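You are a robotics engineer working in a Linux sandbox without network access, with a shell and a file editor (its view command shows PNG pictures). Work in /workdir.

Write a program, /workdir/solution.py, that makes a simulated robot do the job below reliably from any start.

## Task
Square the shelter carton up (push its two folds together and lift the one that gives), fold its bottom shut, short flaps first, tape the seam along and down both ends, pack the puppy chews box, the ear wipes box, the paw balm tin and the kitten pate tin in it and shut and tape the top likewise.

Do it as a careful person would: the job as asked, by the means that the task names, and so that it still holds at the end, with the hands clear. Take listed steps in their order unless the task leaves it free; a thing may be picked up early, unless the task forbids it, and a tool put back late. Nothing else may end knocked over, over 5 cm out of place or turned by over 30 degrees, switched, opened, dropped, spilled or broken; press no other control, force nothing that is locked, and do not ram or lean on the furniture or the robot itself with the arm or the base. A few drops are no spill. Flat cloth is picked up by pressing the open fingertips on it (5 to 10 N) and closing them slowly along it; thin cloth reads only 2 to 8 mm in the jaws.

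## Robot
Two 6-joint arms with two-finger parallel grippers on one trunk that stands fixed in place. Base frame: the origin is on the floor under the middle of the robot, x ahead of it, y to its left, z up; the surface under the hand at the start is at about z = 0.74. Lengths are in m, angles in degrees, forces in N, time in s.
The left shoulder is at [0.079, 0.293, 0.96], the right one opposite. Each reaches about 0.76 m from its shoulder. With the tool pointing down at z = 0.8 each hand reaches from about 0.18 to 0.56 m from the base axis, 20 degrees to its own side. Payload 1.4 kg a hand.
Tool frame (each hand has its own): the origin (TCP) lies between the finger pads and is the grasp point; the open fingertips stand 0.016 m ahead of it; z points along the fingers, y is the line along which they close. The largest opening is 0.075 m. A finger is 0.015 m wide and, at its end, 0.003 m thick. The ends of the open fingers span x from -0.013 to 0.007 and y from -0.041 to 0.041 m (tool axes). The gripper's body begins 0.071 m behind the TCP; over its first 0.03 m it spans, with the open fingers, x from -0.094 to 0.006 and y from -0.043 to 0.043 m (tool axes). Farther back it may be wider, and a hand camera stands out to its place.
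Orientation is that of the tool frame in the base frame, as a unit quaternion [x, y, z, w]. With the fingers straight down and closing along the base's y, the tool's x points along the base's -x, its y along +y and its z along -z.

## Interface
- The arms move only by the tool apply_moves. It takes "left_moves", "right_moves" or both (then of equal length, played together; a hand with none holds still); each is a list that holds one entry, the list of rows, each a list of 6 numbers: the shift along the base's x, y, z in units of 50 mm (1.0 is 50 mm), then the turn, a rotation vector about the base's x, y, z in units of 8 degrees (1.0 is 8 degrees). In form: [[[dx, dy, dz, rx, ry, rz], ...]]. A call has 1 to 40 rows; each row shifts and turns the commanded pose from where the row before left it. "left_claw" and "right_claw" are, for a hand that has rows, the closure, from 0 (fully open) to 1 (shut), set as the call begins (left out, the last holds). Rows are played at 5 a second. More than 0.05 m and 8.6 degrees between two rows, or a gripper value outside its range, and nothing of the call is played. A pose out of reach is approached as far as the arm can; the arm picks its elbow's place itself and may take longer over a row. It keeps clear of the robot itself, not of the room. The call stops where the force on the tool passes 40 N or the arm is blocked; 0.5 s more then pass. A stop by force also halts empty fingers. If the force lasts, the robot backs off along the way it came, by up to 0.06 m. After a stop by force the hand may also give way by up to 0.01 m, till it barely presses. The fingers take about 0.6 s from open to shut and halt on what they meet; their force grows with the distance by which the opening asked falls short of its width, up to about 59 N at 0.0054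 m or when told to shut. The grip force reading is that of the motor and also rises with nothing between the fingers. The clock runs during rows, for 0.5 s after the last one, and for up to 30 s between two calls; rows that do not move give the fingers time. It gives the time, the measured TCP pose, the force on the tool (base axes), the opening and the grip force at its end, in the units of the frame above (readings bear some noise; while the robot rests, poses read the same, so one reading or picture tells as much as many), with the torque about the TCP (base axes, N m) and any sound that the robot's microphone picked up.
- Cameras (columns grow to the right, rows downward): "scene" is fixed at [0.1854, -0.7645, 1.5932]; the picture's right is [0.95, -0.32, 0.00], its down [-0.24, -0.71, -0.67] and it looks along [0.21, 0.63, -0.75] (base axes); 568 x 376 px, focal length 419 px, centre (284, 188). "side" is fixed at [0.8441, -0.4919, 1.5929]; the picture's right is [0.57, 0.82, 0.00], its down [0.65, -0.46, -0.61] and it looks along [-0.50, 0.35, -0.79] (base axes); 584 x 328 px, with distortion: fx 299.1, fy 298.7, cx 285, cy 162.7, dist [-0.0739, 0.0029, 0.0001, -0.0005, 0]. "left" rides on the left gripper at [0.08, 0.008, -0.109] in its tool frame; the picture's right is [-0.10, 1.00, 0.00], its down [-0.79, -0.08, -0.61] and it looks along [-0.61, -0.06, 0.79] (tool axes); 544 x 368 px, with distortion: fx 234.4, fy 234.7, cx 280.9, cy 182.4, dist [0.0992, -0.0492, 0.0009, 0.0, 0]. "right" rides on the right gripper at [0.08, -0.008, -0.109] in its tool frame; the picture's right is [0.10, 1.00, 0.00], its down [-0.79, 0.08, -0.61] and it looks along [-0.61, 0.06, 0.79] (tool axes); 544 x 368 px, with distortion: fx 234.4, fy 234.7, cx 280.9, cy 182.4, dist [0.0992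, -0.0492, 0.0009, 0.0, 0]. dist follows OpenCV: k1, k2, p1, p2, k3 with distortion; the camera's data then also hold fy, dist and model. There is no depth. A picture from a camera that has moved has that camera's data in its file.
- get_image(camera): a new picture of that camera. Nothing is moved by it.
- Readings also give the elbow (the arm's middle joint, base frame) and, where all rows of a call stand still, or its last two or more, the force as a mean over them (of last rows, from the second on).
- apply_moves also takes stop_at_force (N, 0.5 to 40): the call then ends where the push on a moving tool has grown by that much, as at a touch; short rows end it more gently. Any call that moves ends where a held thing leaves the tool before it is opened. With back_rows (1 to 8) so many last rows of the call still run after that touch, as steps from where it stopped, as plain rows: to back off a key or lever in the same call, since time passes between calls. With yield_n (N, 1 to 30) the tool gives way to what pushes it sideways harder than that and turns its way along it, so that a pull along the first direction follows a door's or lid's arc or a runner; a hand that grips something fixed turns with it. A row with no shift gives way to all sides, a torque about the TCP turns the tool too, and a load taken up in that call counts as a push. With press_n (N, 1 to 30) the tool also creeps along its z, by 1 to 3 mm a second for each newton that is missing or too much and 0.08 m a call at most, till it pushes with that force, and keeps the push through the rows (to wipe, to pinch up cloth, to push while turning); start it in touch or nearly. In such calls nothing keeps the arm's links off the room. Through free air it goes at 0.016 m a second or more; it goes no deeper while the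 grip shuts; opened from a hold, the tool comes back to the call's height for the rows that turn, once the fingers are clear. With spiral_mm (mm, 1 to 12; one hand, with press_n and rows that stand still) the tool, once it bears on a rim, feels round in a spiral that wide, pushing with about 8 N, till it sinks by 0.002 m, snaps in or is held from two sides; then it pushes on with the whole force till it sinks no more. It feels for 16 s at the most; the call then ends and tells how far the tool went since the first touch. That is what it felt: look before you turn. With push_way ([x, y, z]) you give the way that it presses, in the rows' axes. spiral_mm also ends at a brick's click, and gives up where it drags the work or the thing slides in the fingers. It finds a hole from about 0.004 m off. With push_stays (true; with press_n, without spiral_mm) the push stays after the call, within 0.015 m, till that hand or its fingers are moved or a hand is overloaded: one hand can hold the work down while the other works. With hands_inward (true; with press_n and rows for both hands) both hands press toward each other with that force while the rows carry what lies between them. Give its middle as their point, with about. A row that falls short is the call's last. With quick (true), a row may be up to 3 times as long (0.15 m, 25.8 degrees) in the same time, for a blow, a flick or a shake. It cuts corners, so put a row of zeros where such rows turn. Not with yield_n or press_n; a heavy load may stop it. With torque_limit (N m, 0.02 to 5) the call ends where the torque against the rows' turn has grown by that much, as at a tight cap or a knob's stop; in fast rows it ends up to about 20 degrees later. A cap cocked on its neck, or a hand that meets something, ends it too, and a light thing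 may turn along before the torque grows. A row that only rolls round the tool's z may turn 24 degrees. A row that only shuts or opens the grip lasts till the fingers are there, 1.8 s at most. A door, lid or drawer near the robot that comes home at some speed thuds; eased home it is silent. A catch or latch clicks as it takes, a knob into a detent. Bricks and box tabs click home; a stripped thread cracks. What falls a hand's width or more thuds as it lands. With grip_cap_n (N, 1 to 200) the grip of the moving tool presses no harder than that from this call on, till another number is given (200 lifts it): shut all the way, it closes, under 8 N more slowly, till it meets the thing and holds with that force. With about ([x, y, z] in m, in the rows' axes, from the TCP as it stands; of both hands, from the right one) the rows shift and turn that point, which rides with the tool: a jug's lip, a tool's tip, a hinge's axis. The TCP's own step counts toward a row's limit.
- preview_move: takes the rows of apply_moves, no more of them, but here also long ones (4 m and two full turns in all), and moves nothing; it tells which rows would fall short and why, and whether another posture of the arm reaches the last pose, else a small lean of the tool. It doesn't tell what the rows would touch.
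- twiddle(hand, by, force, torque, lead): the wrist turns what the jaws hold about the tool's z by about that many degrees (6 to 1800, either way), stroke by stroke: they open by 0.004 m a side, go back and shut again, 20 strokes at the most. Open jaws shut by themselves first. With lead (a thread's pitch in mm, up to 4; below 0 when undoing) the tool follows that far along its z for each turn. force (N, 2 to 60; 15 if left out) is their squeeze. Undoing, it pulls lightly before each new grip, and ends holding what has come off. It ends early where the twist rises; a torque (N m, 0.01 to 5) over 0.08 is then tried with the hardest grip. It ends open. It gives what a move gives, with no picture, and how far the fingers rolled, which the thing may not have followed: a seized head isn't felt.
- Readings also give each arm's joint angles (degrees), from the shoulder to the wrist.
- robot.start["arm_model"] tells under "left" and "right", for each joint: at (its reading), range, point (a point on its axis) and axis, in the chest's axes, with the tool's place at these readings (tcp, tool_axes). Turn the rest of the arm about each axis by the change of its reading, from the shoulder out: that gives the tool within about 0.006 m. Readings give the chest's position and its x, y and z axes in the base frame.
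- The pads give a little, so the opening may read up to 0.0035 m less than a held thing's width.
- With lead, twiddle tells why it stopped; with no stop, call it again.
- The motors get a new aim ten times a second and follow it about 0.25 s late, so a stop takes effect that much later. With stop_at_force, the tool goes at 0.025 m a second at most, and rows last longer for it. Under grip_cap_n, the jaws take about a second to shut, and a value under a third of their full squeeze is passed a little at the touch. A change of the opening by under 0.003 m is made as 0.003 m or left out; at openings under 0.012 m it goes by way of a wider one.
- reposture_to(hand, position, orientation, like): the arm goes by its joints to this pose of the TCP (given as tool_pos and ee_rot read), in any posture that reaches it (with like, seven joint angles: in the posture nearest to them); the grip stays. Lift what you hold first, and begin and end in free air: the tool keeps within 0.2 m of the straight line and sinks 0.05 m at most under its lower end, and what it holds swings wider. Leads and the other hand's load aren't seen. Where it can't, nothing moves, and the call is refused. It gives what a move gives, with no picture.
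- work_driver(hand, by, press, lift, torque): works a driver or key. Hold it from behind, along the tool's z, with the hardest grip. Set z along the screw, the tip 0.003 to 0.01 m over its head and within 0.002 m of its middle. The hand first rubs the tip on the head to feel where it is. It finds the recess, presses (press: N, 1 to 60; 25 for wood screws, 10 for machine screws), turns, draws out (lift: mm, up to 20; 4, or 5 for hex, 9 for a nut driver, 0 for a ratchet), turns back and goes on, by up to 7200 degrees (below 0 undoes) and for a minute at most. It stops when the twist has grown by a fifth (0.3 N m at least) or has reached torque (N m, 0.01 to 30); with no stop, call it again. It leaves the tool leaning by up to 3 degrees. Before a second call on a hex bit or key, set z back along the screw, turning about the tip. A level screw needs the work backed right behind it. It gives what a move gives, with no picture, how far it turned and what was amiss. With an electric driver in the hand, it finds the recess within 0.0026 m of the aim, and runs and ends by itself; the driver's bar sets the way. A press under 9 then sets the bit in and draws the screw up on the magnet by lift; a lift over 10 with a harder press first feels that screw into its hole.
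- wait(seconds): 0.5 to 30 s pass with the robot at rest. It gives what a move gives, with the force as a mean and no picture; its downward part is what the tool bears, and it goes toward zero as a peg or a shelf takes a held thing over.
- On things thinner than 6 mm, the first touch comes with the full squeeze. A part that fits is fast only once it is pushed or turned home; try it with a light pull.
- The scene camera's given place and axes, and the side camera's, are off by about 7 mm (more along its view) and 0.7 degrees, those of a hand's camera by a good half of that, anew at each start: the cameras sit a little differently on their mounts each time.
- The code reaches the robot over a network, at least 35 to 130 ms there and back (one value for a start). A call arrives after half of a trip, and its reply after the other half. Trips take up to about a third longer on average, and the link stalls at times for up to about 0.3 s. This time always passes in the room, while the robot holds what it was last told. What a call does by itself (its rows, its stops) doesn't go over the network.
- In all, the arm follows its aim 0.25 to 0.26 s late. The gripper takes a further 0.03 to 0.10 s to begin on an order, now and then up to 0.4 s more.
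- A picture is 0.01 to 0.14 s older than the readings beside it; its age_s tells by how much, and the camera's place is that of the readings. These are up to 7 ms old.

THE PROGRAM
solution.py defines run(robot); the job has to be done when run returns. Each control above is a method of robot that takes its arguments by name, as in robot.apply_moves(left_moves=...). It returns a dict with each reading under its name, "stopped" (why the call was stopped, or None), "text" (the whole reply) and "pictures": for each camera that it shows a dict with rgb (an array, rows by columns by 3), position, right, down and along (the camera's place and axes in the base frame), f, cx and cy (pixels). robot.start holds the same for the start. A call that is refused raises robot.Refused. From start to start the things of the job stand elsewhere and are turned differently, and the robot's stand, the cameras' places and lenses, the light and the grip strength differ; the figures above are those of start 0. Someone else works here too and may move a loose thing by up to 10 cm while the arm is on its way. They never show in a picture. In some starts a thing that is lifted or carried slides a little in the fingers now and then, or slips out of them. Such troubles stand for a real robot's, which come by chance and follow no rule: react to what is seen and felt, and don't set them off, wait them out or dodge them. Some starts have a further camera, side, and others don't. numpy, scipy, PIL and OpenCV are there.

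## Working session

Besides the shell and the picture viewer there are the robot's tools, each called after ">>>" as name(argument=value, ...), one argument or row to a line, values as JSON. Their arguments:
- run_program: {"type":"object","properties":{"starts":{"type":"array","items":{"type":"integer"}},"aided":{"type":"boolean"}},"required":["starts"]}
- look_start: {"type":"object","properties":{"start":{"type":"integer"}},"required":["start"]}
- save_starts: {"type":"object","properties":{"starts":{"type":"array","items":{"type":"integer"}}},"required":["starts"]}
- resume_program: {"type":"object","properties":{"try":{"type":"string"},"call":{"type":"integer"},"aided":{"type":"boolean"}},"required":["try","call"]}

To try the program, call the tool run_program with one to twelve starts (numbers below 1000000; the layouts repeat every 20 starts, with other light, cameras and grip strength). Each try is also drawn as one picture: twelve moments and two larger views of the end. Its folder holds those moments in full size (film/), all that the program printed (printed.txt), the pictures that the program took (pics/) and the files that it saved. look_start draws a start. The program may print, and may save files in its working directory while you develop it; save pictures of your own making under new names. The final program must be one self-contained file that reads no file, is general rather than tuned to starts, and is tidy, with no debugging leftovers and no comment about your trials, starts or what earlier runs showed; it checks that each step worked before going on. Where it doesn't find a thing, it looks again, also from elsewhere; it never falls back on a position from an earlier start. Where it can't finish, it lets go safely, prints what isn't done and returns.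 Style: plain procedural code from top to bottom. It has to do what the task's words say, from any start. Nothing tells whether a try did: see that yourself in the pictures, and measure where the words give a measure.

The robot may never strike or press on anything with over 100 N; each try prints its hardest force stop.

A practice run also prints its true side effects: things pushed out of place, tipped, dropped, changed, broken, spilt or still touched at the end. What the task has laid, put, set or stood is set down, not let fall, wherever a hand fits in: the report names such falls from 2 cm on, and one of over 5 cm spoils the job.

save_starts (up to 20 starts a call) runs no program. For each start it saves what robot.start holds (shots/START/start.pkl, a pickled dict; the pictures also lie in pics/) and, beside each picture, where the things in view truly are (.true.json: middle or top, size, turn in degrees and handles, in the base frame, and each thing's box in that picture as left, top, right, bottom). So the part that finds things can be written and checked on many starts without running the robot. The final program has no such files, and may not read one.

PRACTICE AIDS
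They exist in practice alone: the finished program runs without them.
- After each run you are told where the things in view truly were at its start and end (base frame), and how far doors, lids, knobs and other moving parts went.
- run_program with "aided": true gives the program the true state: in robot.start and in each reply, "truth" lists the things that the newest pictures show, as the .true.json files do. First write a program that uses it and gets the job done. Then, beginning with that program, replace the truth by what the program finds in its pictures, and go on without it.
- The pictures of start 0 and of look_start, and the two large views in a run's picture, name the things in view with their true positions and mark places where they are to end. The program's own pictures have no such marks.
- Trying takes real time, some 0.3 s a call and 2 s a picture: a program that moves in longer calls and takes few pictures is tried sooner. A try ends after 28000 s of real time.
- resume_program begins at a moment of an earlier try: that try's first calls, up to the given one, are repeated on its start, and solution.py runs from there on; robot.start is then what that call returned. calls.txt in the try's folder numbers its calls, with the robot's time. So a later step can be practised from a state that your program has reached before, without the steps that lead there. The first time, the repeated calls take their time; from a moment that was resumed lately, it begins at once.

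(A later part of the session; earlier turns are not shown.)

```bash
cd /workdir; cat src/g_goods.py src/h_gun.py src/j_tape.py src/k_run.py
```

```text
# ---------------------------------------------------------------- handling the goods

# Where each good goes: to the right of the carton's middle, and away from the robot.
SLOTS = {'puppy chews box': (-0.05, 0.037), 'ear wipes box': (0.045, 0.04),
         'paw balm tin': (-0.031, -0.026), 'kitten pate tin': (0.03, -0.02)}
TILTS, LEANS = (0, 10, -10, 20, -20, 30, -30, -42), (0, 10, -10, 20, -20, 28, -28)


def raised(pose, height):
    return pose[0] + height * Z, pose[1]


def drawn_back(pose, distance):
    """The pose moved up between the fingers."""
    closing = pose[1][:, 1]
    return pose[0] + distance * unit(Z - closing[2] * closing), pose[1]


def hand_on_good(name, place, yaw, tilt, lean=0):
    """The tool's pose on a good: the fingers close along yaw near its top, tilted about that line and leaning along it."""
    half = GOODS[name][1]
    R = turn(yaw * Z) @ turn(lean * Y) @ turn(tilt * X) @ frame(-Z, Y)
    return place + (half[2] - 0.011 - 0.4 * half[0] * abs(sin(lean))) * Z - FINGER * R[:, 2], R


def grasp_ease(hand, name, pose):
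    """How well a hand can come down to this pose round a good, with room for its open fingers."""
    width, others = 2 * GOODS[name][1][0] + 0.018, things_about(name) + carton_boxes()
    score = ease(hand, [pose, drawn_back(pose, 0.05)], width, others)
    return score if score < 0 else min(score, box_gaps(arm_balls(hand, *pose, width), boxes(*others)).min() / 0.008 + 0.5)


def grasps(hand, name, place, R, tilts, leans=(0,)):
    """The ways to take a good that lies at this pose, the best first: score, hand, yaw, tilt and lean of each."""
    yaws = atan(R[1, 0], R[0, 0]) + np.arange(0, 360, 20 if name.endswith('tin') else 180)
    return sorted(((min(grasp_ease(hand, name, hand_on_good(name, place, yaw, tilt, lean)), 2 - abs(tilt - tilts[0]) / 50 - abs(lean) / 25),
                    hand, yaw, tilt, lean) for yaw, tilt, lean in itertools.product(yaws, tilts, leans)), reverse=True)


def good_balls(name, place, yaw):
    half = GOODS[name][1]
    corners = np.column_stack([block(half - 0.013) * (0.7 if name.endswith('tin') else 1), np.full(8, 0.013)])
    return placed(np.vstack([corners, corners * [1, 0, 1, 1]]), place, turn(yaw * Z))


def pick(name, hand, *style):
    """Takes a good from the table, if a last look shows it still in its place; tells whether the hand has it."""
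    place, width = STATE['things'][name][0], 2 * GOODS[name][1][0]
    rest(OTHER[hand])
    travel(hand, drawn_back(hand_on_good(name, place, *style), 0.055), claw=claw_for(width + 0.018))
    if not spot(photograph(hand), name, place, 0.15) or np.linalg.norm(STATE['things'][name][0] - place) > 0.016:
        return False
    place = (place + STATE['things'][name][0]) / 2
    pose = hand_on_good(name, place, *style)
    if move({hand: [drawn_back(pose, 0.03), pose]}, step=0.016) and np.linalg.norm(tool(hand)[0] - pose[0]) < 0.008:
        grip(hand, 1, pause=6, grip_cap_n=12)
        if holds(hand, width) and opening(hand) < width + 0.005:
            take_up(hand, name, width, good_balls(name, place, style[0]))
            move({hand: [drawn_back(pose, 0.045)]}, step=0.016)
            return True
    grip(hand, claw_for(width + 0.018))
    move({hand: [drawn_back(pose, 0.055)]})
    return False


def free_places(name, near, yaws, zones):
    """Places on the table, the nearest first, each with a yaw at which a good is clear of the other things and of the zones."""
    cells = GRID[::4, ::4][on_work_strip(GRID[::4, ::4], 0.035)]
    shape = boxes(*things_about(name), *carton_boxes(), *STATE['room'][1:], CLUTTER, *zones)
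    for cell in sorted(cells[np.linalg.norm(cells - near[:2], axis=1) < 0.35], key=lambda cell: np.linalg.norm(cell - near[:2])):
        place = vec(*cell, TABLE + GOODS[name][1][2])
        yield from ((place, yaw) for yaw in yaws if box_gaps(good_balls(name, place, yaw), shape).min() > 0.015)


def shift_good(name, near, zones=(), suits=lambda place, R: True):
    """Tries once to put a good at a free place near a point, one that suits; tells whether there was a way to try."""
    options = sorted(grasp for hand in SIDE for grasp in grasps(hand, name, *STATE['things'][name], TILTS, LEANS))
    options = {(hand, tilt): (score, hand, yaw, tilt, lean) for score, hand, yaw, tilt, lean in options if score > 0.05}
    plans = ((grasp, place, yaw) for grasp in sorted(options.values(), reverse=True)
             for place, yaw in free_places(name, near, grasp[2] + vec(*sorted(range(-150, 181, 30), key=abs)), zones)
             if grasp_ease(grasp[1], name, hand_on_good(name, place, yaw, grasp[3])) >= 0.9 and suits(place, turn(yaw * Z)))
    plan = next(plans, None)
    if plan is None:
        return False
    (_, hand, *style), place, yaw = plan
    if not pick(name, hand, *style):
        look_at(name)
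        return True
    pose = hand_on_good(name, place, yaw, style[1])
    travel(hand, raised(pose, 0.045))
    move({hand: [raised(pose, 0.002)]}, step=0.015)
    release(0.01)
    STATE['things'][name] = place, turn(yaw * Z)
    move({hand: [raised(pose, 0.06)]})
    return True


def way_in(name):
    """The score, tilt and poses with which the right hand can best lower a good to its slot between the upright flaps.

    It comes in upright over the seam and leans out to the slot on the way down."""
    carton, half, (right, away) = STATE['carton'], GOODS[name][1], SLOTS[name]
    along, across = seam_axes(carton)
    place = carton['middle'] + right * along + (CARD + half[2] + 0.014 - HALF_HEIGHT) * Z
    walls, ways = boxes(*carton_boxes()), []
    skews = (0, -8, 8, -16, 16) if name.endswith('tin') else (0, -6, 6)
    for side, skew, tilt, lean in itertools.product((0, 180), skews, range(-18, 25, 6), range(-20, 21, 5)):
        way = [hand_on_good(name, place + share * away * across + height * Z, heading(carton) + side + skew, tilt, share * lean - (1 - share) * 8 * cos(side))
               for height, share in ((0.18, 0), (0.1, 0.5), (0.04, 1), (0, 1))]
        score = ease('right', way[::3], 0.06)
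        if score > 0:
            balls = np.vstack([arm_balls('right', *pose, 2 * half[0] + 0.004) for pose in way[1:]])
            score = min(score, 0.5 + box_gaps(balls, walls).min() / 0.02)
        ways.append((score, tilt, way))
    return max(ways, key=lambda way: way[0])


def in_carton(name):
    """Whether a good shows on the carton's floor, from where the right hand is or from two other places."""
    carton, (colour, half) = STATE['carton'], GOODS[name]
    inside = (np.abs((GRID - carton['middle'][:2]) @ np.array(seam_axes(carton))[:, :2].T) < (HALF_LENGTH, HALF_WIDTH)).all(2)
    others = (look_from('right', carton['middle'], around(carton['middle'], bearing, 75, 0.36)) for bearing in (-90, 180))
    return any(top_view(pics, 2 * (CARD + half[2]), colour)[0][inside].sum() * CELL ** 2 > 0.0005
               for pics in itertools.chain([photograph('right')], others))


def bring_within_reach(name, tilts):
    """Moves a good to where the right hand can take it, or else moves another good out of the way of that."""
    handy = vec(0.32, 0.04, TABLE)
    if shift_good(name, handy, suits=lambda p, R: grasps('right', name, p, R, tilts)[0][0] > 1.3):
        return
    zones = [(handy, np.eye(3), (0.07, 0.11, 0.1)), (STATE['things'][name][0], np.eye(3), (0.08, 0.08, 0.1))]
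    gaps = {other: box_gaps(np.r_[p, 0.04][None], boxes(*zones)).min() for other, (p, _) in STATE['things'].items() if other not in (name, GUN)}
    if not any(shift_good(other, STATE['things'][other][0], zones) for other in sorted(gaps, key=gaps.get) if gaps[other] < 0):
        raise NoPosture(f'no way to move the {name}')


def pack(name):
    """Puts a good into the carton with the right hand; if need be it is first brought within that hand's reach."""
    if name not in STATE['things']:
        return
    look_at(name)
    for _ in range(12):
        score, tilt, way = way_in(name)
        if score < 0.1:
            raise NoPosture('the hand does not fit into the carton')
        tilts = (tilt, tilt - 6, tilt + 6, tilt - math.copysign(12, tilt))
        score, *grasp = grasps('right', name, *STATE['things'][name], tilts)[0]
        if score < 0.7:
            bring_within_reach(name, tilts)
            continue
        check_carton(0.007)
        if pick(name, *grasp):
            travel('right', way[0])
            move({'right': way[1:-1]}, step=0.02)
            move({'right': way[-1:]}, step=0.01)
            release(0.008)
            move({'right': way[-2::-1]})
            return
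        look_at(name)
    raise Failed(f'the {name} could not be packed')


# ---------------------------------------------------------------- handling the tape gun

def hand_on_gun(p, R, facing):
    """The tool's pose on the gun's handle; facing 1 puts the camera toward the roller, as taping needs it."""
    return p + R @ HANDLE, R @ frame(vec(tan(25), 0, -1), facing * X)


def carrying_gun(p, R, force=0 * Z):
    """The pose to aim at so that the held gun has this pose and its roller presses with this force."""
    place, axes = STATE['gun grasp']
    return loaded('right', p + R @ place, R @ axes, [(force, p + R @ ROLLER), (3.6 * Z, p + R @ [0.016, -0.004, 0])])


def gun_in_hand():
    (p, R), (place, axes) = tool('right'), STATE['gun grasp']
    return p - R @ axes.T @ place, R @ axes.T


def take_gun(facing):
    for _ in range(4):
        look_at(GUN)
        p, R = STATE['things'][GUN]
        STATE.setdefault('gun home', (p, R))
        pose = hand_on_gun(p, R, facing)
        travel('right', raised(pose, 0.08), claw=0.15)
        if move({'right': [pose]}) and np.linalg.norm(tool('right')[0] - pose[0]) < 0.01:
            grip('right', 1, pause=4, grip_cap_n=200)
        if holds('right', HANDLE_WIDTH) and opening('right') < HANDLE_WIDTH + 0.005:
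            STATE['gun grasp'] = hand_on_gun(0 * Z, np.eye(3), facing)
            take_up('right', GUN, HANDLE_WIDTH, placed(GUN_BALLS, p, R))
            move({'right': [carrying_gun(p + 0.014 * Z, R)]}, step=0.015)
            return p, R
        grip('right', 0)
        move({'right': [raised(pose, 0.08)]})
    raise Failed('the tape gun could not be taken')


def lay_gun(p, R):
    """Carries the gun, low over the table, to this pose and lets go of it there."""
    place, axes = STATE['gun grasp']
    pose = p + R @ place, R @ axes
    move({'right': [carrying_gun(p + 0.014 * Z, R)]}, step=0.02)
    move({'right': [pose]}, step=0.01)
    release(0.04)
    STATE['things'][GUN] = p, R
    move({'right': [raised(pose, 0.08)]})


def table_beside(point):
    """How far to the right of a point the table is seen to go on."""
    table = top_view(STATE['last look'], 0.0, 'table')[0]
    offsets = GRID[cv2.erode(table, disc(0.005)) > 0.5] - point[:2]
    beside = offsets[np.abs(offsets @ STATE['inward'][:2] + 0.05) < 0.1] @ np.cross(STATE['inward'], Z)[:2]
    return np.percentile(np.r_[beside[beside > 0], 0], 98)


def park_gun():
    """Lays the gun a little aside, and turned so that the hand can take it the way round that taping needs."""
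    take_gun(-1)
    p, R = STATE['gun home']
    hub = p + R @ ROLL
    hub = hub - np.clip(min(hub[1] + 0.6, table_beside(hub) - 0.06), 0, 0.12) * np.cross(Z, STATE['inward'])
    poses = [(hub - nearer * STATE['inward'] - turn(yaw * Z) @ R @ ROLL, turn(yaw * Z) @ R)
             for nearer in (0, 0.03, -0.03, 0.06) for yaw in range(0, 100, 5)]

    def score(pose):
        grasps = [raised(hand_on_gun(*pose, facing), height) for facing in (1, -1) for height in (0, 0.08)]
        clear = box_gaps(placed(GUN_BALLS, *pose), boxes(STATE['room'][1], *things_about(), *carton_boxes())).min()
        return min(ease('right', grasps, 0.06) / 1.5, clear / 0.005)

    STATE['gun park'] = choose(poses, score, 'take the gun')
    lay_gun(*STATE['gun park'])


def put_gun_back():
    take_gun(-1)
    lay_gun(*STATE['gun home'])


# ---------------------------------------------------------------- taping

END = HALF_LENGTH + CARD
TAIL = 0.052


def seam_point(carton, right, away, up):
    """A point given from the middle of the shut flaps' outer face."""
    along, across = seam_axes(carton)
    return carton['middle'] + right * along + away * across + (HALF_HEIGHT + CARD + up) * Z


def gun_at(carton, right, up, lean):
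    """The gun's pose with its roller at a point of the seam and its handle leaning to the left.

    Low on the left wall it also cants away from the robot, which keeps the wrist off the trunk."""
    along = seam_axes(carton)[0]
    ahead, back = sin(lean) * along - cos(lean) * Z, cos(lean) * along + sin(lean) * Z
    point = seam_point(carton, right, 0, up)
    cant = np.interp(point[2] - TABLE, (0.055, 0.1), (8, 0)) * (right < 0)
    R = turn(-cant * along) @ np.column_stack([ahead, back, np.cross(ahead, back)])
    return point - R @ ROLLER, R


def rolling(carton, right, up, lean, leftward=0, down=0):
    return carrying_gun(*gun_at(carton, right, up, lean), -leftward * seam_axes(carton)[0] - down * Z)


def roller_error(right, up):
    """By how much the roller is to the right of a point of the seam, beyond it and above it."""
    p, R = gun_in_hand()
    return np.array([*seam_axes(STATE['carton']), Z]) @ (p + R @ ROLLER - seam_point(STATE['carton'], right, 0, up))


def roll(steps, steadying=None):
    """Takes the roller through steps, making up what the soft arm leaves over in the directions in which the roller is free.

    Where the roller first presses on a face, it feels where that face is. The left hand may push against it meanwhile."""
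    carton, felt, trim = STATE['carton'], STATE['felt'], STATE['trim']
    for right, up, lean, leftward, down in steps:
        pressed = np.array([leftward != 0, False, down > 1])
        for _ in range(3):
            aimed = dict(carton, middle=carton['middle'] + (felt + trim) @ [*seam_axes(carton), Z])
            ways = {'right': [rolling(aimed, right, up, lean, leftward, down)]}
            move(ways | {'left': [steadying(0.6 * leftward)]} if steadying else ways, step=0.006)
            error = roller_error(right, up) - felt
            if np.abs(error[~pressed]).max() < 0.0045:
                break
            trim[~pressed] = np.clip(trim - 0.8 * np.clip(error, -0.012, 0.012), -0.02, 0.02)[~pressed]
        first = pressed & (felt == 0)
        felt[first] = np.clip(error - 0.0025 * X, -0.008, 0.008)[first]


def gauge_gun():
    """Measures with the left camera how the gun sits in the fingers."""
    p, R = gun_in_hand()
    target = p + R @ HANDLE
    for aside in (0, -30, 30):
        pics = look_from('left', target, around(target, atan(-R[1, 1], -R[0, 1]) + aside, 20, 0.27), claw=0) + photograph('right', 'scene')
        pics = [located(dict(pic, held={hand: EMPTY for hand in SIDE})) for pic in pics]
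        (place, axes), _, share = fit_parts(pics[:1], GUN, p, R, vec(0.006, 0.001, 0.01, 0.1, 3, 0.1))
        return


def holding(carton, up, force=0, rightward=0):
    """The left hand with a finger on each long flap, near their left ends."""
    along = seam_axes(carton)[0]
    return touch('left', seam_point(carton, -0.085, 0, up), frame(-Z + tan(35) * along, -along), rightward * along - force * Z)


def hold_flaps():
    carton = STATE['carton']
    travel('left', holding(carton, 0.082), claw=0)
    move({'left': [holding(carton, 0.047), holding(carton, 0.03, 6)]}, step=0.01)
    for up, force, claw in ((0.017, 11, 0.25), (0.005, 13, 0.5), (0.0, 13, 0.6)):
        move({'left': [holding(carton, up, force)]}, step=0.005, claw=claw, grip_cap_n=200)
    STATE['carton'] = with_flaps(carton, 90.0, 90.0)


def last_edge(lean):
    """The roller's steps to the left edge, round it without a load, and down the left wall."""
    r = ROLLER_RADIUS
    return [(-0.07, r, lean - 20, 0, 7), (0.006 - END, r, lean - 12, 0, 7), (0.006 - END, r + 0.002, lean - 10, 0, 0),
            (-END - r, r, lean - 4, 0, 0), (-END - r - 0.002, -0.01, lean, 0, 0), (-END - r, -0.01, lean, -7, 0.5), (-END - r, -TAIL, lean, -7, 0.5)]


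def bracing(carton, style, up, force=0, rightward=0):
    """The shut left hand on the far flap, where it steadies the carton while the gun passes."""
    right, bearing, tilt, spin = style
    lean = turn(bearing * Z) @ seam_axes(carton)[0]
    return touch('left', seam_point(carton, right, 0.048, up), frame(tan(tilt) * lean - Z, -lean) @ turn(spin * Z),
                 rightward * seam_axes(carton)[0] - force * Z)


def brace_style(carton, lean):
    """The score and style of the best way to steady the carton; the robot keeps a wide gap between its arms."""
    guns = np.vstack([placed(GUN_BALLS, *gun_at(carton, *step[:3])) for step in last_edge(lean)])
    arms = np.vstack([aimed_arm('right', rolling(carton, *step), HANDLE_WIDTH) for step in last_edge(lean)])
    walls = carton_boxes(carton)

    def score(style):
        pose = bracing(carton, style, 0.002)
        reach = min(ease('left', [pose, raised(pose, 0.03)], things=walls), freedom('left', bracing(carton, style, 0.002, 14)))
        if reach < 0:
            return reach - 9
        apart = ball_gap(aimed_arm('left', bracing(carton, style, 0.002, 14)), arms)
        return min(reach, ball_gap(arm_balls('left', *pose, 0.0), guns) / 0.022, (apart - 0.048) / 0.015, 3 - style[2] / 40 + 5 * style[0])

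    return max((score(style), style) for style in itertools.product((-0.06, -0.03, 0.0), range(-80, 1, 10), (45, 52, 59, 66), range(-90, 31, 20)))


def lay_tape():
    """Holds the flaps shut and tapes up the right wall, along the seam and down the left wall."""
    r, lean = ROLLER_RADIUS, 54
    take_gun(1)
    move({'right': [carrying_gun(*raised(gun_in_hand(), 0.06))]})
    travel('right', rolling(STATE['carton'], END + r + 0.04, -TAIL + 0.01, -5))
    check_carton()
    gauge_gun()
    hold_flaps()
    carton = STATE['carton']
    STATE.update(felt=np.zeros(3), trim=np.zeros(3))
    roll([(END + r + 0.012, -TAIL, -5, 0, 0), (END + r, -TAIL, -5, 7, 0), (END + r, -0.006, -5, 7, 0), (END + r + 0.003, -0.004, -5, 0, 0),
          (END + r, r, -5, 0, 0), (END - 0.01, r + 0.004, -5, 0, 0), (END - 0.01, r, -5, 0, 7), (0.05, r, 0, 0, 7), (0.0, r, 5, 0, 7)],
         functools.partial(holding, carton, 0, 13))
    p, R = tool('left')
    move({'left': [(p + 0.003 * Z, R), (p + 0.02 * Z, R)]}, step=0.005)
    move({'left': [(p + 0.06 * Z - 0.08 * seam_axes(carton)[0], R)]})
    rest('left')
    roll(last_edge(lean)[:1])
    brace = functools.partial(bracing, carton, brace_style(carton, lean)[1])
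    travel('left', brace(0.03), claw=1)
    move({'left': [brace(0.002), brace(0.002, 14)]}, step=0.008)
    roll(last_edge(lean)[1:] + [(-END - r - 0.012, -TAIL, lean, 0, 0)], functools.partial(brace, 0.002, 14))
    move({'left': [brace(0.002), brace(0.04)]}, step=0.01)
    rest('left')
    move({'right': [rolling(carton, -END - r - 0.03, 0.06, lean), rolling(carton, -END, 0.09, 20)]}, step=0.025)
    travel('right', carrying_gun(*raised(STATE['gun park'], 0.07)))
    lay_gun(*STATE['gun park'])


def bare_spots(carton):
    """How many points of the seam, and of the end walls below it, showed the colour of the card beside them at the last look."""
    along, count = seam_axes(carton)[0], 0
    spots = [(right, 0, Z) for right in np.linspace(-0.095, 0.095, 15)]
    spots += [(side * END, -down, side * along) for side in (1, -1) for down in (0.015, 0.025, 0.035, 0.045)]
    for right, up, normal in spots:
        points = np.array([seam_point(carton, right, away, up) for away in (-0.012, 0.012, -0.045, 0.045)])
        contrasts = [abs(sample(pic['warm'], project(pic, points)).ravel() @ [0.5, 0.5, -0.5, -0.5]) for pic in STATE['last look']
                     if unit(pic['eye'][0] - points[0]) @ normal > 0.3 and visible(pic, points).all()]
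        count += max(contrasts, default=1) < 0.12
    return count


def tape_seam():
    for _ in range(3):
        lay_tape()
        carton = look_at_carton(STATE['carton'], with_flaps(STATE['carton'], long=50.0))
        shut = carton[upper_end(carton)][:2].min() > 75
        if shut and bare_spots(carton) < 2:
            return
    if not shut:
        raise Failed('the tape does not hold the flaps')
    print(f'The tape holds the {upper_end(carton)} shut, but part of the seam still looks bare.')


# ---------------------------------------------------------------- the job

def begin(robot):
    start = robot.start
    STATE.update(robot=robot, reading=start, things={}, load=None, held={hand: EMPTY for hand in SIDE},
                 aim={hand: read_pose(hand, start) for hand in SIDE},
                 arms={hand: dict(offsets=np.zeros(6), shift=np.zeros(3)) for hand in SIDE},
                 mounts={name: np.zeros(6) for name in start['pictures']})


def job():
    """The steps of the job, each with its name."""
    def shut(end):
        return [(f'fold the short {end} flaps', fold_short_flaps), (f'fold the long {end} flaps', fold_long_flaps),
                ('turn the seam toward the gun', lambda: stand_at(STATE['bench'], STATE['slew'])), (f'tape the {end}', tape_seam)]

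    return [('find the things', survey), ('lay the tape gun ready', park_gun), ('choose a place to work', choose_bench),
            ('make room', make_room), ('square the carton up', square_up), ('stand the carton bottom up', tip_over),
            *shut('bottom'), ('lay the carton on its side', tip_over), ('stand the carton upright', tip_over),
            *[(f'pack the {name}', functools.partial(pack, name)) for name in GOODS],
            *shut('top'), ('put the tape gun back', put_gun_back)]


def recover_load():
    """Finds what has slipped out of a hand; a good that has landed in the carton stays there."""
    hand, name = STATE['load']['hand'], STATE['load']['name']
    below = vec(*tool(hand)[0][:2], TABLE + 0.02)
    release(0.008)
    move({each: [drawn_back(tool(each), np.clip(TABLE + 0.21 - tool(each)[0][2], 0, 0.16 if each == hand else 0.06))] for each in SIDE})
    STATE['things'][name] = below, np.eye(3)
    distance = np.linalg.norm((below - STATE['carton']['middle'])[:2])
    if distance < 0.25:
        look_at_carton()
    if distance < 0.13 and name in GOODS and upper_end(STATE['carton']) == 'top' and in_carton(name):
        del STATE['things'][name]
    else:
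        look_at(name)


def attempt(step):
    """Does a step, and takes it up again if something slips or is moved meanwhile."""
    for _ in range(5):
        try:
            return step()
        except Slipped:
            recover_load()
        except Displaced:
            look_at_carton()
    return step()


def let_go(hand):
    """Puts back what a hand holds and takes it out of the way."""
    if len(STATE['held'][hand]):
        with contextlib.suppress(Slipped):
            travel(hand, raised(STATE['load']['origin'], 0.06))
            move({hand: [STATE['load']['origin']]}, step=0.015)
        release(0.02)
    move({hand: [raised(tool(hand), 0.04)]})
    rest(hand)


def run(robot):
    begin(robot)
    steps = job()
    try:
        while steps:
            attempt(steps[0][1])
            steps.pop(0)
    except (Failed, robot.Refused) as trouble:
        print(f'Stopped: {trouble}. Not done: ' + ', '.join(name for name, _ in steps) + '.')
        for hand in SIDE:
            with contextlib.suppress(Failed, robot.Refused):
                let_go(hand)
```

```bash
cd /workdir; cat src/i_carton.py
```

```text
# ---------------------------------------------------------------- squaring and turning the carton

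CLAMP = 10


def together(poses, steps, **options):
    """Moves both hands through the poses that a function gives for each hand and step."""
    return move({hand: [poses(hand, *step) for step in steps] for hand in SIDE}, **options)


def approach(poses, *step):
    """Takes both hands, shut, through free air to their poses for a step on the carton."""
    for hand in SIDE:
        travel(hand, poses(hand, *step), claw=1)
    check_carton()


def fold_contacts(carton):
    """Where the flat carton's left fold is pushed, and the tools' axes for pushing the folds."""
    along, across = seam_axes(carton)
    axes = {'left': frame(-Z + tan(38) * along + tan(6) * across, -across),
            'right': frame(-Z - tan(30) * along + tan(10) * across, -across)}
    return vec(*carton['middle'][:2], TABLE) - (HALF_LENGTH + HALF_WIDTH * cos(carton['shear'])) * along + 0.02 * across, axes


def pushing_ease(flat):
    """How well both hands can push the folds of a flat carton that lies like this."""
    along, across = seam_axes(flat)
    left, axes = fold_contacts(flat)
    ways = {'left': [left, left + 0.06 * along + 0.15 * Z], 'right': [left + 0.385 * along, left + 0.2 * along + 0.16 * Z]}
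    poses = {hand: [touch(hand, point, axes[hand]) for point in way] for hand, way in ways.items()}
    gun = thing_boxes(GUN, *STATE['things'][GUN])
    rim = np.array([(*(flat['middle'] + u * along + v * across), 0) for u in (-0.185, 0.185) for v in np.linspace(-0.127, 0.127, 12)])
    return min(*(ease(hand, poses[hand]) / 1.3 for hand in SIDE), box_gaps(rim, boxes(STATE['room'][1], *gun)).min() / 0.02,
               box_gaps(arm_balls('right', *poses['right'][0], 0.0), boxes(*gun)).min() / 0.02)


def choose_bench():
    """Chooses where on the table the carton is squared up, and where it is folded, taped and packed."""
    edge, inward = STATE['edge'], STATE['inward']
    place = vec(0.41, -0.17, TABLE)
    depth = (place - edge) @ inward
    STATE['bench'] = bench = place + (np.clip(depth, 0.115, 0.215 - 0.1 * abs(inward[1])) - depth) * inward
    STATE['slew'] = np.interp(bench[0], (0.35, 0.39, 0.44, 0.49), (31, 37, 40, 41))
    changes = sorted(itertools.product((0, -2, 2, -4, -6), range(12), (0, -1, 1, -2, -3, -4, -5)), key=lambda change: np.abs(change) @ (1, 1, 2))
    flats = (on_its_way(STATE['carton'], bench + vec(x, y - 5, 0) / 100, 4 * yaw - 4, 0, 1) for x, y, yaw in changes)
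    STATE['flat place'] = choose(flats, pushing_ease, 'push the folds')


def make_room():
    """Moves goods out of the way of the carton and of the left hand."""
    flat, zones = STATE['flat place'], []
    for share in (0.3, 0.6, 1):
        sliding = on_its_way(STATE['carton'], flat['middle'], heading(flat), 0, share)
        zones.append((sliding['middle'], sliding['axes'].T, (0.19, 0.132, 0.1)))
    zones.append((flat['middle'] + flat['axes'] @ [-0.205, 0.035, 0], flat['axes'].T, (0.035, 0.04, 0.1)))
    zones += [(STATE['bench'], turn(yaw * Z).T, (0.1, 0.135, 0.1)) for yaw in (-5, 18, STATE['slew'])]
    for name in list(GOODS) * 3:
        p, R = STATE['things'][name]
        points = np.vstack([coloured_parts(name)[0][1] * shrink for shrink in ((1, 1, 1), (1, 0, 1), (0, 1, 1))]) @ R.T + p
        if box_gaps(np.column_stack([points, np.full(len(points), 0.004)]), boxes(*zones)).min() < 0:
            shift_good(name, p, zones)


def slide_flat():
    """Slides the flat carton, under the fingertips of both hands, to where its folds can be pushed."""
    start, flat = STATE['carton'], STATE['flat place']

    def poses(hand, share, up, force=0, style=None):
        away, forward, spin = style or styles[hand]
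        carton = on_its_way(start, flat['middle'], heading(flat), 0, share)
        point = carton['middle'] + carton['axes'] @ [-0.01 - 0.125 * SIDE[hand], away, 0.006 + up]
        return touch(hand, point, frame(vec(forward, -0.15 - 0.15 * SIDE[hand], -1), turn(spin * Z) @ -X), -force * Z)

    styles = {hand: choose(itertools.product((0, -0.04, 0.04), (0.1, -0.1, 0.3), (0, -40, 40)),
                           lambda style: ease(hand, [poses(hand, share, up, style=style) for share in (0, 1) for up in (0, 0.05)], things=things_about()),
                           'slide the carton') for hand in SIDE}
    approach(poses, 0, 0.05)
    together(poses, [(0, 0), (0, 0, 5)], step=0.012)
    together(poses, [(share, 0, 5) for share in np.linspace(0.2, 1, 5)], step=0.008)
    together(poses, [(1, 0), (1, 0.05)], step=0.01)


def settle(hand, pose):
    """Corrects the aim for what the joints' friction leaves over."""
    aim = pose[0]
    for _ in range(3):
        error = pose[0] - tool(hand)[0]
        if np.linalg.norm(error) > 0.0007:
            aim = aim + np.clip(error, -0.004, 0.004)
            move({hand: [(aim, pose[1])]})


def push_folds():
    """Pushes the two folds together, lifts the right one and bends the creases past square so that they stay."""
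    along, _ = seam_axes(STATE['carton'])
    left, axes = fold_contacts(STATE['carton'])
    hinge = left + 2 * HALF_LENGTH * along
    right = hinge + 2 * HALF_WIDTH * along

    def beside(hand, height):
        return touch(hand, (left - 0.008 * along if hand == 'left' else right + 0.012 * along) + height * Z, axes[hand])

    def squeezing(hand, fold, force):
        if hand == 'left':
            return touch(hand, left - 0.003 * along + floor[hand] * Z, axes[hand], force * along - (2 + 0.1 * force) * Z)
        return touch(hand, fold + 0.002 * along, axes[hand], force * (unit(left - fold) if fold[2] > TABLE + 0.045 else -along))

    def overbending(hand, angle, force):
        lifted = tips['left'] + 0.213 * ((1 - cos(angle)) * along + sin(angle) * Z)
        push = force * unit(tips['right'] - lifted)
        return touch(hand, lifted, held[hand], push + 0.5 * Z) if hand == 'left' else touch(hand, tips[hand], held[hand], -push)

    def parting(hand, gap, height):
        return touch(hand, tips[hand] - SIDE[hand] * gap * along + height * Z * (hand == 'left'), held[hand])

    approach(beside, 0.06)
    together(beside, [(0.02,), (-0.003,)], step=0.015)
    floor = {hand: fingertip(hand)[2] - TABLE for hand in SIDE}
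    right = right + (floor['right'] + 0.0065) * Z
    ready = touch('right', right + 0.008 * along, axes['right'])
    move({'left': [squeezing('left', right, 0)], 'right': [ready]})
    settle('right', ready)
    for height, force in ((0, 3), (0, 8), (0.015, 14), (0.025, 20)):
        together(squeezing, [(right + height * Z, force)], step=0.006)
    together(squeezing, [(hinge + 2 * HALF_WIDTH * (cos(angle) * along + sin(angle) * Z) + CARD * Z, force)
                         for angle, force in ((20, 15), (30, 12), (45, 9), (60, 7), (75, 6), (90, 6))], step=0.008)
    tips, held = {hand: fingertip(hand) for hand in SIDE}, {hand: tool(hand)[1] for hand in SIDE}
    together(overbending, [(angle, 6) for angle in (8, 16, 25, 34, 39)], step=0.008)
    together(overbending, [(angle, 5) for angle in (34, 25, 16, 8, 0)], step=0.01)
    together(parting, [(0.01, 0.004)], step=0.006)
    move({'right': [parting('right', 0.11, 0)]}, step=0.015)
    move({'left': [parting('left', 0.03, 0.1)]})
    middle = STATE['carton']['middle'] + HALF_WIDTH * (cos(75) - cos(STATE['carton']['shear'])) * along
    return grounded(dict(STATE['carton'], middle=middle, shear=75.0))


def square_up():
    flat = look_at_carton()
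    for _ in range(4):
        for _ in range(2):
            if pushing_ease(flat) < 0.6 or not stands_at(STATE['flat place']['middle'], heading(STATE['flat place'])):
                make_room()
                slide_flat()
                flat = look_at_carton(STATE['flat place'], flat)
        flat = look_at_carton(push_folds(), flat)
        if flat['shear'] > 55:
            return
    raise Failed('the carton does not open')


def on_its_way(carton, place, yaw, tip, share, lift=0.0):
    """The carton after this share of a carry to a place and heading, in which it is tipped away from the robot."""
    swing = turn(share * wrap(yaw - heading(carton)) * Z) @ turn(-share * tip * carton['axes'][:, 0])
    return grounded(dict(carton, middle=carton['middle'] + share * (place - carton['middle']), axes=swing @ carton['axes']), lift)


def clamping(hand, carton, rise, slant, pitch, gap, force=0):
    """The side of the shut fingertips against an end wall, level with the carton's centre of mass or higher by rise.

    On a sheared carton the two hands press a little off that line, which squares it."""
    along, across = seam_axes(carton)
    inward = SIDE[hand] * along
    R = frame((sin(pitch) * across + cos(pitch) * Z) * cos(slant) + inward * sin(slant), cos(pitch) * across - sin(pitch) * Z)
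    flaps = cos(carton['top'][FRONT]) - cos(carton['bottom'][FRONT])
    point = carton['middle'] + carton['axes'] @ [0, 0.011 * flaps, 0.0004 * SIDE[hand] * (carton['shear'] - 90)]
    point = point + rise * Z - inward * (HALF_LENGTH + CARD + gap + 0.003 * cos(slant))
    return touch(hand, point, R, force * (inward + 0.05 * Z))


def squared(carton):
    return dict(carton, shear=max(carton['shear'], 85))


def carrying_stages(carton, place, yaw, rolled):
    """The carton's poses in a carry, each with how far the hands have pitched by then.

    With rolled it is tipped a quarter turn: it is set on its edge that many degrees early and is rolled down from there."""
    tip = 90 if rolled else 0
    end = on_its_way(carton, place, yaw, tip, 1)
    short = place - sin(rolled) * (end['middle'][2] - TABLE + 0.02) * seam_axes(end)[1]
    stages = [(on_its_way(carton, short, yaw, tip - rolled, share, 0.02 if tip else 0.004), share * (tip - rolled))
              for share in np.linspace(0, 1, 9)]
    return stages + [(on_its_way(stages[-1][0], place, yaw, rolled, share, -0.002), tip - rolled) for share in (0, 0.5, 1)]


def clamp_styles(start, place, yaw, rolled):
    """For each hand the score, rise, slant and pitch of its best hold for a carry."""
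    stages = carrying_stages(squared(start), place, yaw, rolled)
    stages = [(carton, turned, things_about() + carton_boxes(carton)) for carton, turned in ((squared(start), 0), stages[-1], *stages[8:0:-2])]

    def score(hand, rise, slant, pitch):
        worst = 1.0
        for carton, turned, things in stages:
            poses = [clamping(hand, carton, rise, slant, pitch + turned, *press) for press in ((0, 0), (0.025, 0), (0, CLAMP))]
            worst = min(worst, ease(hand, poses[:2], things=things), 1.3 * freedom(hand, poses[2]))
            if worst < 0:
                break
        return worst

    best, rises = {}, [0 if rolled else max(0, TABLE + 0.085 - start['middle'][2])]
    for hand in SIDE:
        for style in itertools.product(rises, (34, 38, 30, 25), sorted(range(90, 195, 4), key=lambda pitch: abs(pitch - (125 if rolled else 155)))):
            best[hand] = max(best.get(hand, (-np.inf,)), (score(hand, *style), *style))
            if best[hand][0] >= 1:
                break
    return best


def carry(place, yaw, rolled=0):
    """Takes the carton between the fingertips of both hands and sets it down at a place and heading."""
    start = STATE['carton']
    styles = clamp_styles(start, place, yaw, rolled)
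    if min(styles.values())[0] < 0.1:
        raise NoPosture('no posture to carry the carton')
    stages = carrying_stages(start, place, yaw, rolled)

    def poses(hand, carton, turned, gap, force=0):
        return clamping(hand, carton, *styles[hand][1:3], styles[hand][3] + turned, gap, force)

    approach(poses, grounded(start, 0.01), 0, 0.025)
    together(poses, [(start, 0, 0.008), (start, 0, 0), (start, 0, 0, CLAMP)], step=0.007)
    if not together(poses, [(*stage, 0, CLAMP) for stage in stages[:-3]], step=0.015, swing=5):
        reached = np.argmin([np.linalg.norm(np.c_[tool('right')] - np.c_[poses('right', *stage, 0)]) for stage in stages])
        stages = stages[reached::-1] + [(start, 0)] * 3
        together(poses, [(*stage, 0, CLAMP) for stage in stages[:-3]], step=0.015, swing=5)
    together(poses, [(*stage, 0, CLAMP) for stage in stages[-3:]], step=0.007)
    together(poses, [(*stages[-1], 0), (*stages[-1], 0.025)], step=0.008)
    look_at_carton(grounded(squared(stages[-1][0])), start)


def carrying_ease(start, place, yaw, rolled=0):
    """How well the carton can be carried to this place and heading, clear of what stands round it."""
    rims = np.vstack([mark_points(panels(carton), MARKS[::4]) for carton, _ in carrying_stages(start, place, yaw, rolled)[2:]])
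    clear = box_gaps(np.column_stack([rims, np.zeros(len(rims))]), boxes(STATE['room'][1], *things_about())).min()
    return min(clear / 0.008, min(clamp_styles(start, place, yaw, rolled).values())[0]) if clear > 0 else -1


def tip_over():
    """Tips the carton a quarter turn away from the robot; if need be it is first put where the hands can do that."""
    before, bench = STATE['carton']['axes'][2], STATE['bench']
    goals = [(bench, yaw, rolled) for rolled in (24, 34) for yaw in (0, 7, -8, -16)]
    starts = [(bench + vec(x, y, 0), yaw) for x, y in ((0, 0), (0.015, 0), (-0.02, 0), (0, 0.03)) for yaw in (-3, 2, 7, -10)]

    def from_there(start):
        there = on_its_way(STATE['carton'], *start, 0, 1)
        return min(carrying_ease(STATE['carton'], *start), 1.6 * max(carrying_ease(there, *goal) for goal in goals[4:]))

    for _ in range(6):
        try:
            carry(*choose(goals, lambda goal: carrying_ease(STATE['carton'], *goal), 'tip the carton'))
        except NoPosture:
            carry(*choose(starts, from_there, 'tip the carton'))
        if STATE['carton']['axes'][2] @ before < 0.5:
            return
    raise Failed('the carton could not be turned')


def stands_at(place, yaw):
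    return np.linalg.norm((STATE['carton']['middle'] - place)[:2]) < 0.02 and abs(wrap(heading(STATE['carton']) - yaw)) < 4


def stand_at(place, yaw):
    """Brings the carton to a place and heading, if need be in several carries."""
    for _ in range(6):
        if stands_at(place, yaw):
            return
        carton = STATE['carton']
        goals = [(place + x * X, yaw + rest * (heading(carton) - yaw)) for rest in (0, 0.4, 0.65) for x in (0, 0.012, -0.012)]
        carry(*choose(goals, lambda goal: 2 * carrying_ease(carton, *goal), 'turn the carton'))
    raise Failed('the carton could not be turned')


# ---------------------------------------------------------------- folding the flaps

def on_flap(hand, hinge, inward, fold, reach, clear, R, force):
    """The fingertips on the outside of an upper flap that is folded this far."""
    along, push = cos(fold) * Z + sin(fold) * inward, cos(fold) * inward - sin(fold) * Z
    return touch(hand, hinge + reach * along - (CARD + clear) * push, R, force * push)


def with_flaps(carton, long=None, short=None):
    flaps = carton[upper_end(carton)]
    return carton | {upper_end(carton): np.r_[flaps[:2] if long is None else [long] * 2, flaps[2:] if short is None else [short] * 2]}


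def push_short_flaps(deepest, seconds):
    """Pushes both short flaps in at once, and holds them far down for a while, so that they spring back to about level.

    The push begins with the side of the fingers, which does not slide on the card."""
    carton = STATE['carton']
    along, across = seam_axes(carton)
    outward = carton['axes'] @ [sin(carton['shear']), 0, -cos(carton['shear'])]

    def poses(hand, fold, force, clear=0.0, style=None):
        forward, last_roll = style or styles[hand]
        tilt, roll = np.interp(fold, (110, 135, 165), (37, 30, 12)), np.interp(fold, (30, 75), (65, last_roll))
        inward = SIDE[hand] * outward
        R = frame(-cos(tilt) * Z + sin(tilt) * inward + forward * across, -cos(roll) * inward - sin(roll) * across)
        hinge = carton['middle'] - SIDE[hand] * HALF_LENGTH * along + (HALF_HEIGHT - CARD) * Z + (0.08 * forward - 0.024) * across * min(1, fold / 75)
        return on_flap(hand, hinge, inward, fold, 0.055, clear + np.interp(fold, (0, 60, 90, 150), (0.005, 0.001, 0.002, 0.006)), R, force)

    push = [(0, 0), (5, 1.5)] + [(fold, 3.5) for fold in range(15, deepest, 15)] + [(deepest, 4)]
    walls = things_about() + carton_boxes()[:6]
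    styles = {hand: choose(itertools.product((0.15, 0.3, 0.0, 0.45, -0.15, 0.6), (27, 11, 42)),
                           lambda style: ease(hand, [poses(hand, fold, force, style=style) for fold, force in push[::-2] + [(0, 0)]], things=walls),
                           'fold the short flaps') for hand in SIDE}
    approach(poses, 0, 0, 0.03)
    together(poses, push, step=0.008, pause=5 * seconds)
    together(poses, [(fold, 0) for fold in (135, 110, 90, 70, 50, 20)], step=0.012)
    return with_flaps(carton, short=85.0)


def push_long_flaps():
    """Creases both long flaps at once, unless they catch on the short ones; they spring back about half way."""
    carton = STATE['carton']
    along, across = seam_axes(carton)

    def poses(hand, fold, force, reach=0.062, clear=0.0, style=None):
        forward, slant = style or styles[hand]
        inward = SIDE[hand] * across
        R = frame(-Z + SIDE[hand] * tan(slant) * along + forward * across, -across)
        hinge = carton['middle'] - HALF_WIDTH * inward + HALF_HEIGHT * Z
        return on_flap(hand, hinge, inward, fold, reach, clear + np.interp(fold, (0, 60, 90), (0.014, 0.004, 0.001)), R, force)

    push = [(0, 0, 0.1, 0.01), (0, 0, 0.062, 0.01), (0, 0), (6, 2), (15, 5), (30, 6), (45, 6), (60, 6), (75, 6), (90, 6)]
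    styles = {hand: choose(itertools.product((0.55, 0.4, 0.7), (36, 44, 52)),
                           lambda style: ease(hand, [poses(hand, *step, style=style) for step in push], things=things_about()),
                           'fold the long flaps') for hand in SIDE}
    approach(poses, *push[0])
    if together(poses, push[:7], step=0.008) and (fingertip('right') - fingertip('left')) @ across < 0.125:
        together(poses, push[7:], step=0.008, pause=5)
        together(poses, [(70, 2), (50, 0)], step=0.01)
    together(poses, [(35, 0), (15, 0), (10, 0, 0.1)], step=0.01)
    return with_flaps(dict(carton, shear=89.0), long=44.0)


def fold_short_flaps():
    for _ in range(3):
        before = STATE['carton']
        carton = look_at_carton(push_short_flaps(*{'bottom': (160, 2), 'top': (148, 15)}[upper_end(before)]), before)
        if carton[upper_end(carton)][2:].min() > 65:
            return
    raise Failed('the short flaps do not stay folded')


def fold_long_flaps():
    for _ in range(3):
        before = STATE['carton']
        carton = look_at_carton(push_long_flaps(), before)
        if carton[upper_end(carton)][:2].min() > 35:
            return
        if carton[upper_end(carton)][:2].max() < 15:
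            fold_short_flaps()
    raise Failed('the long flaps do not stay folded')
```

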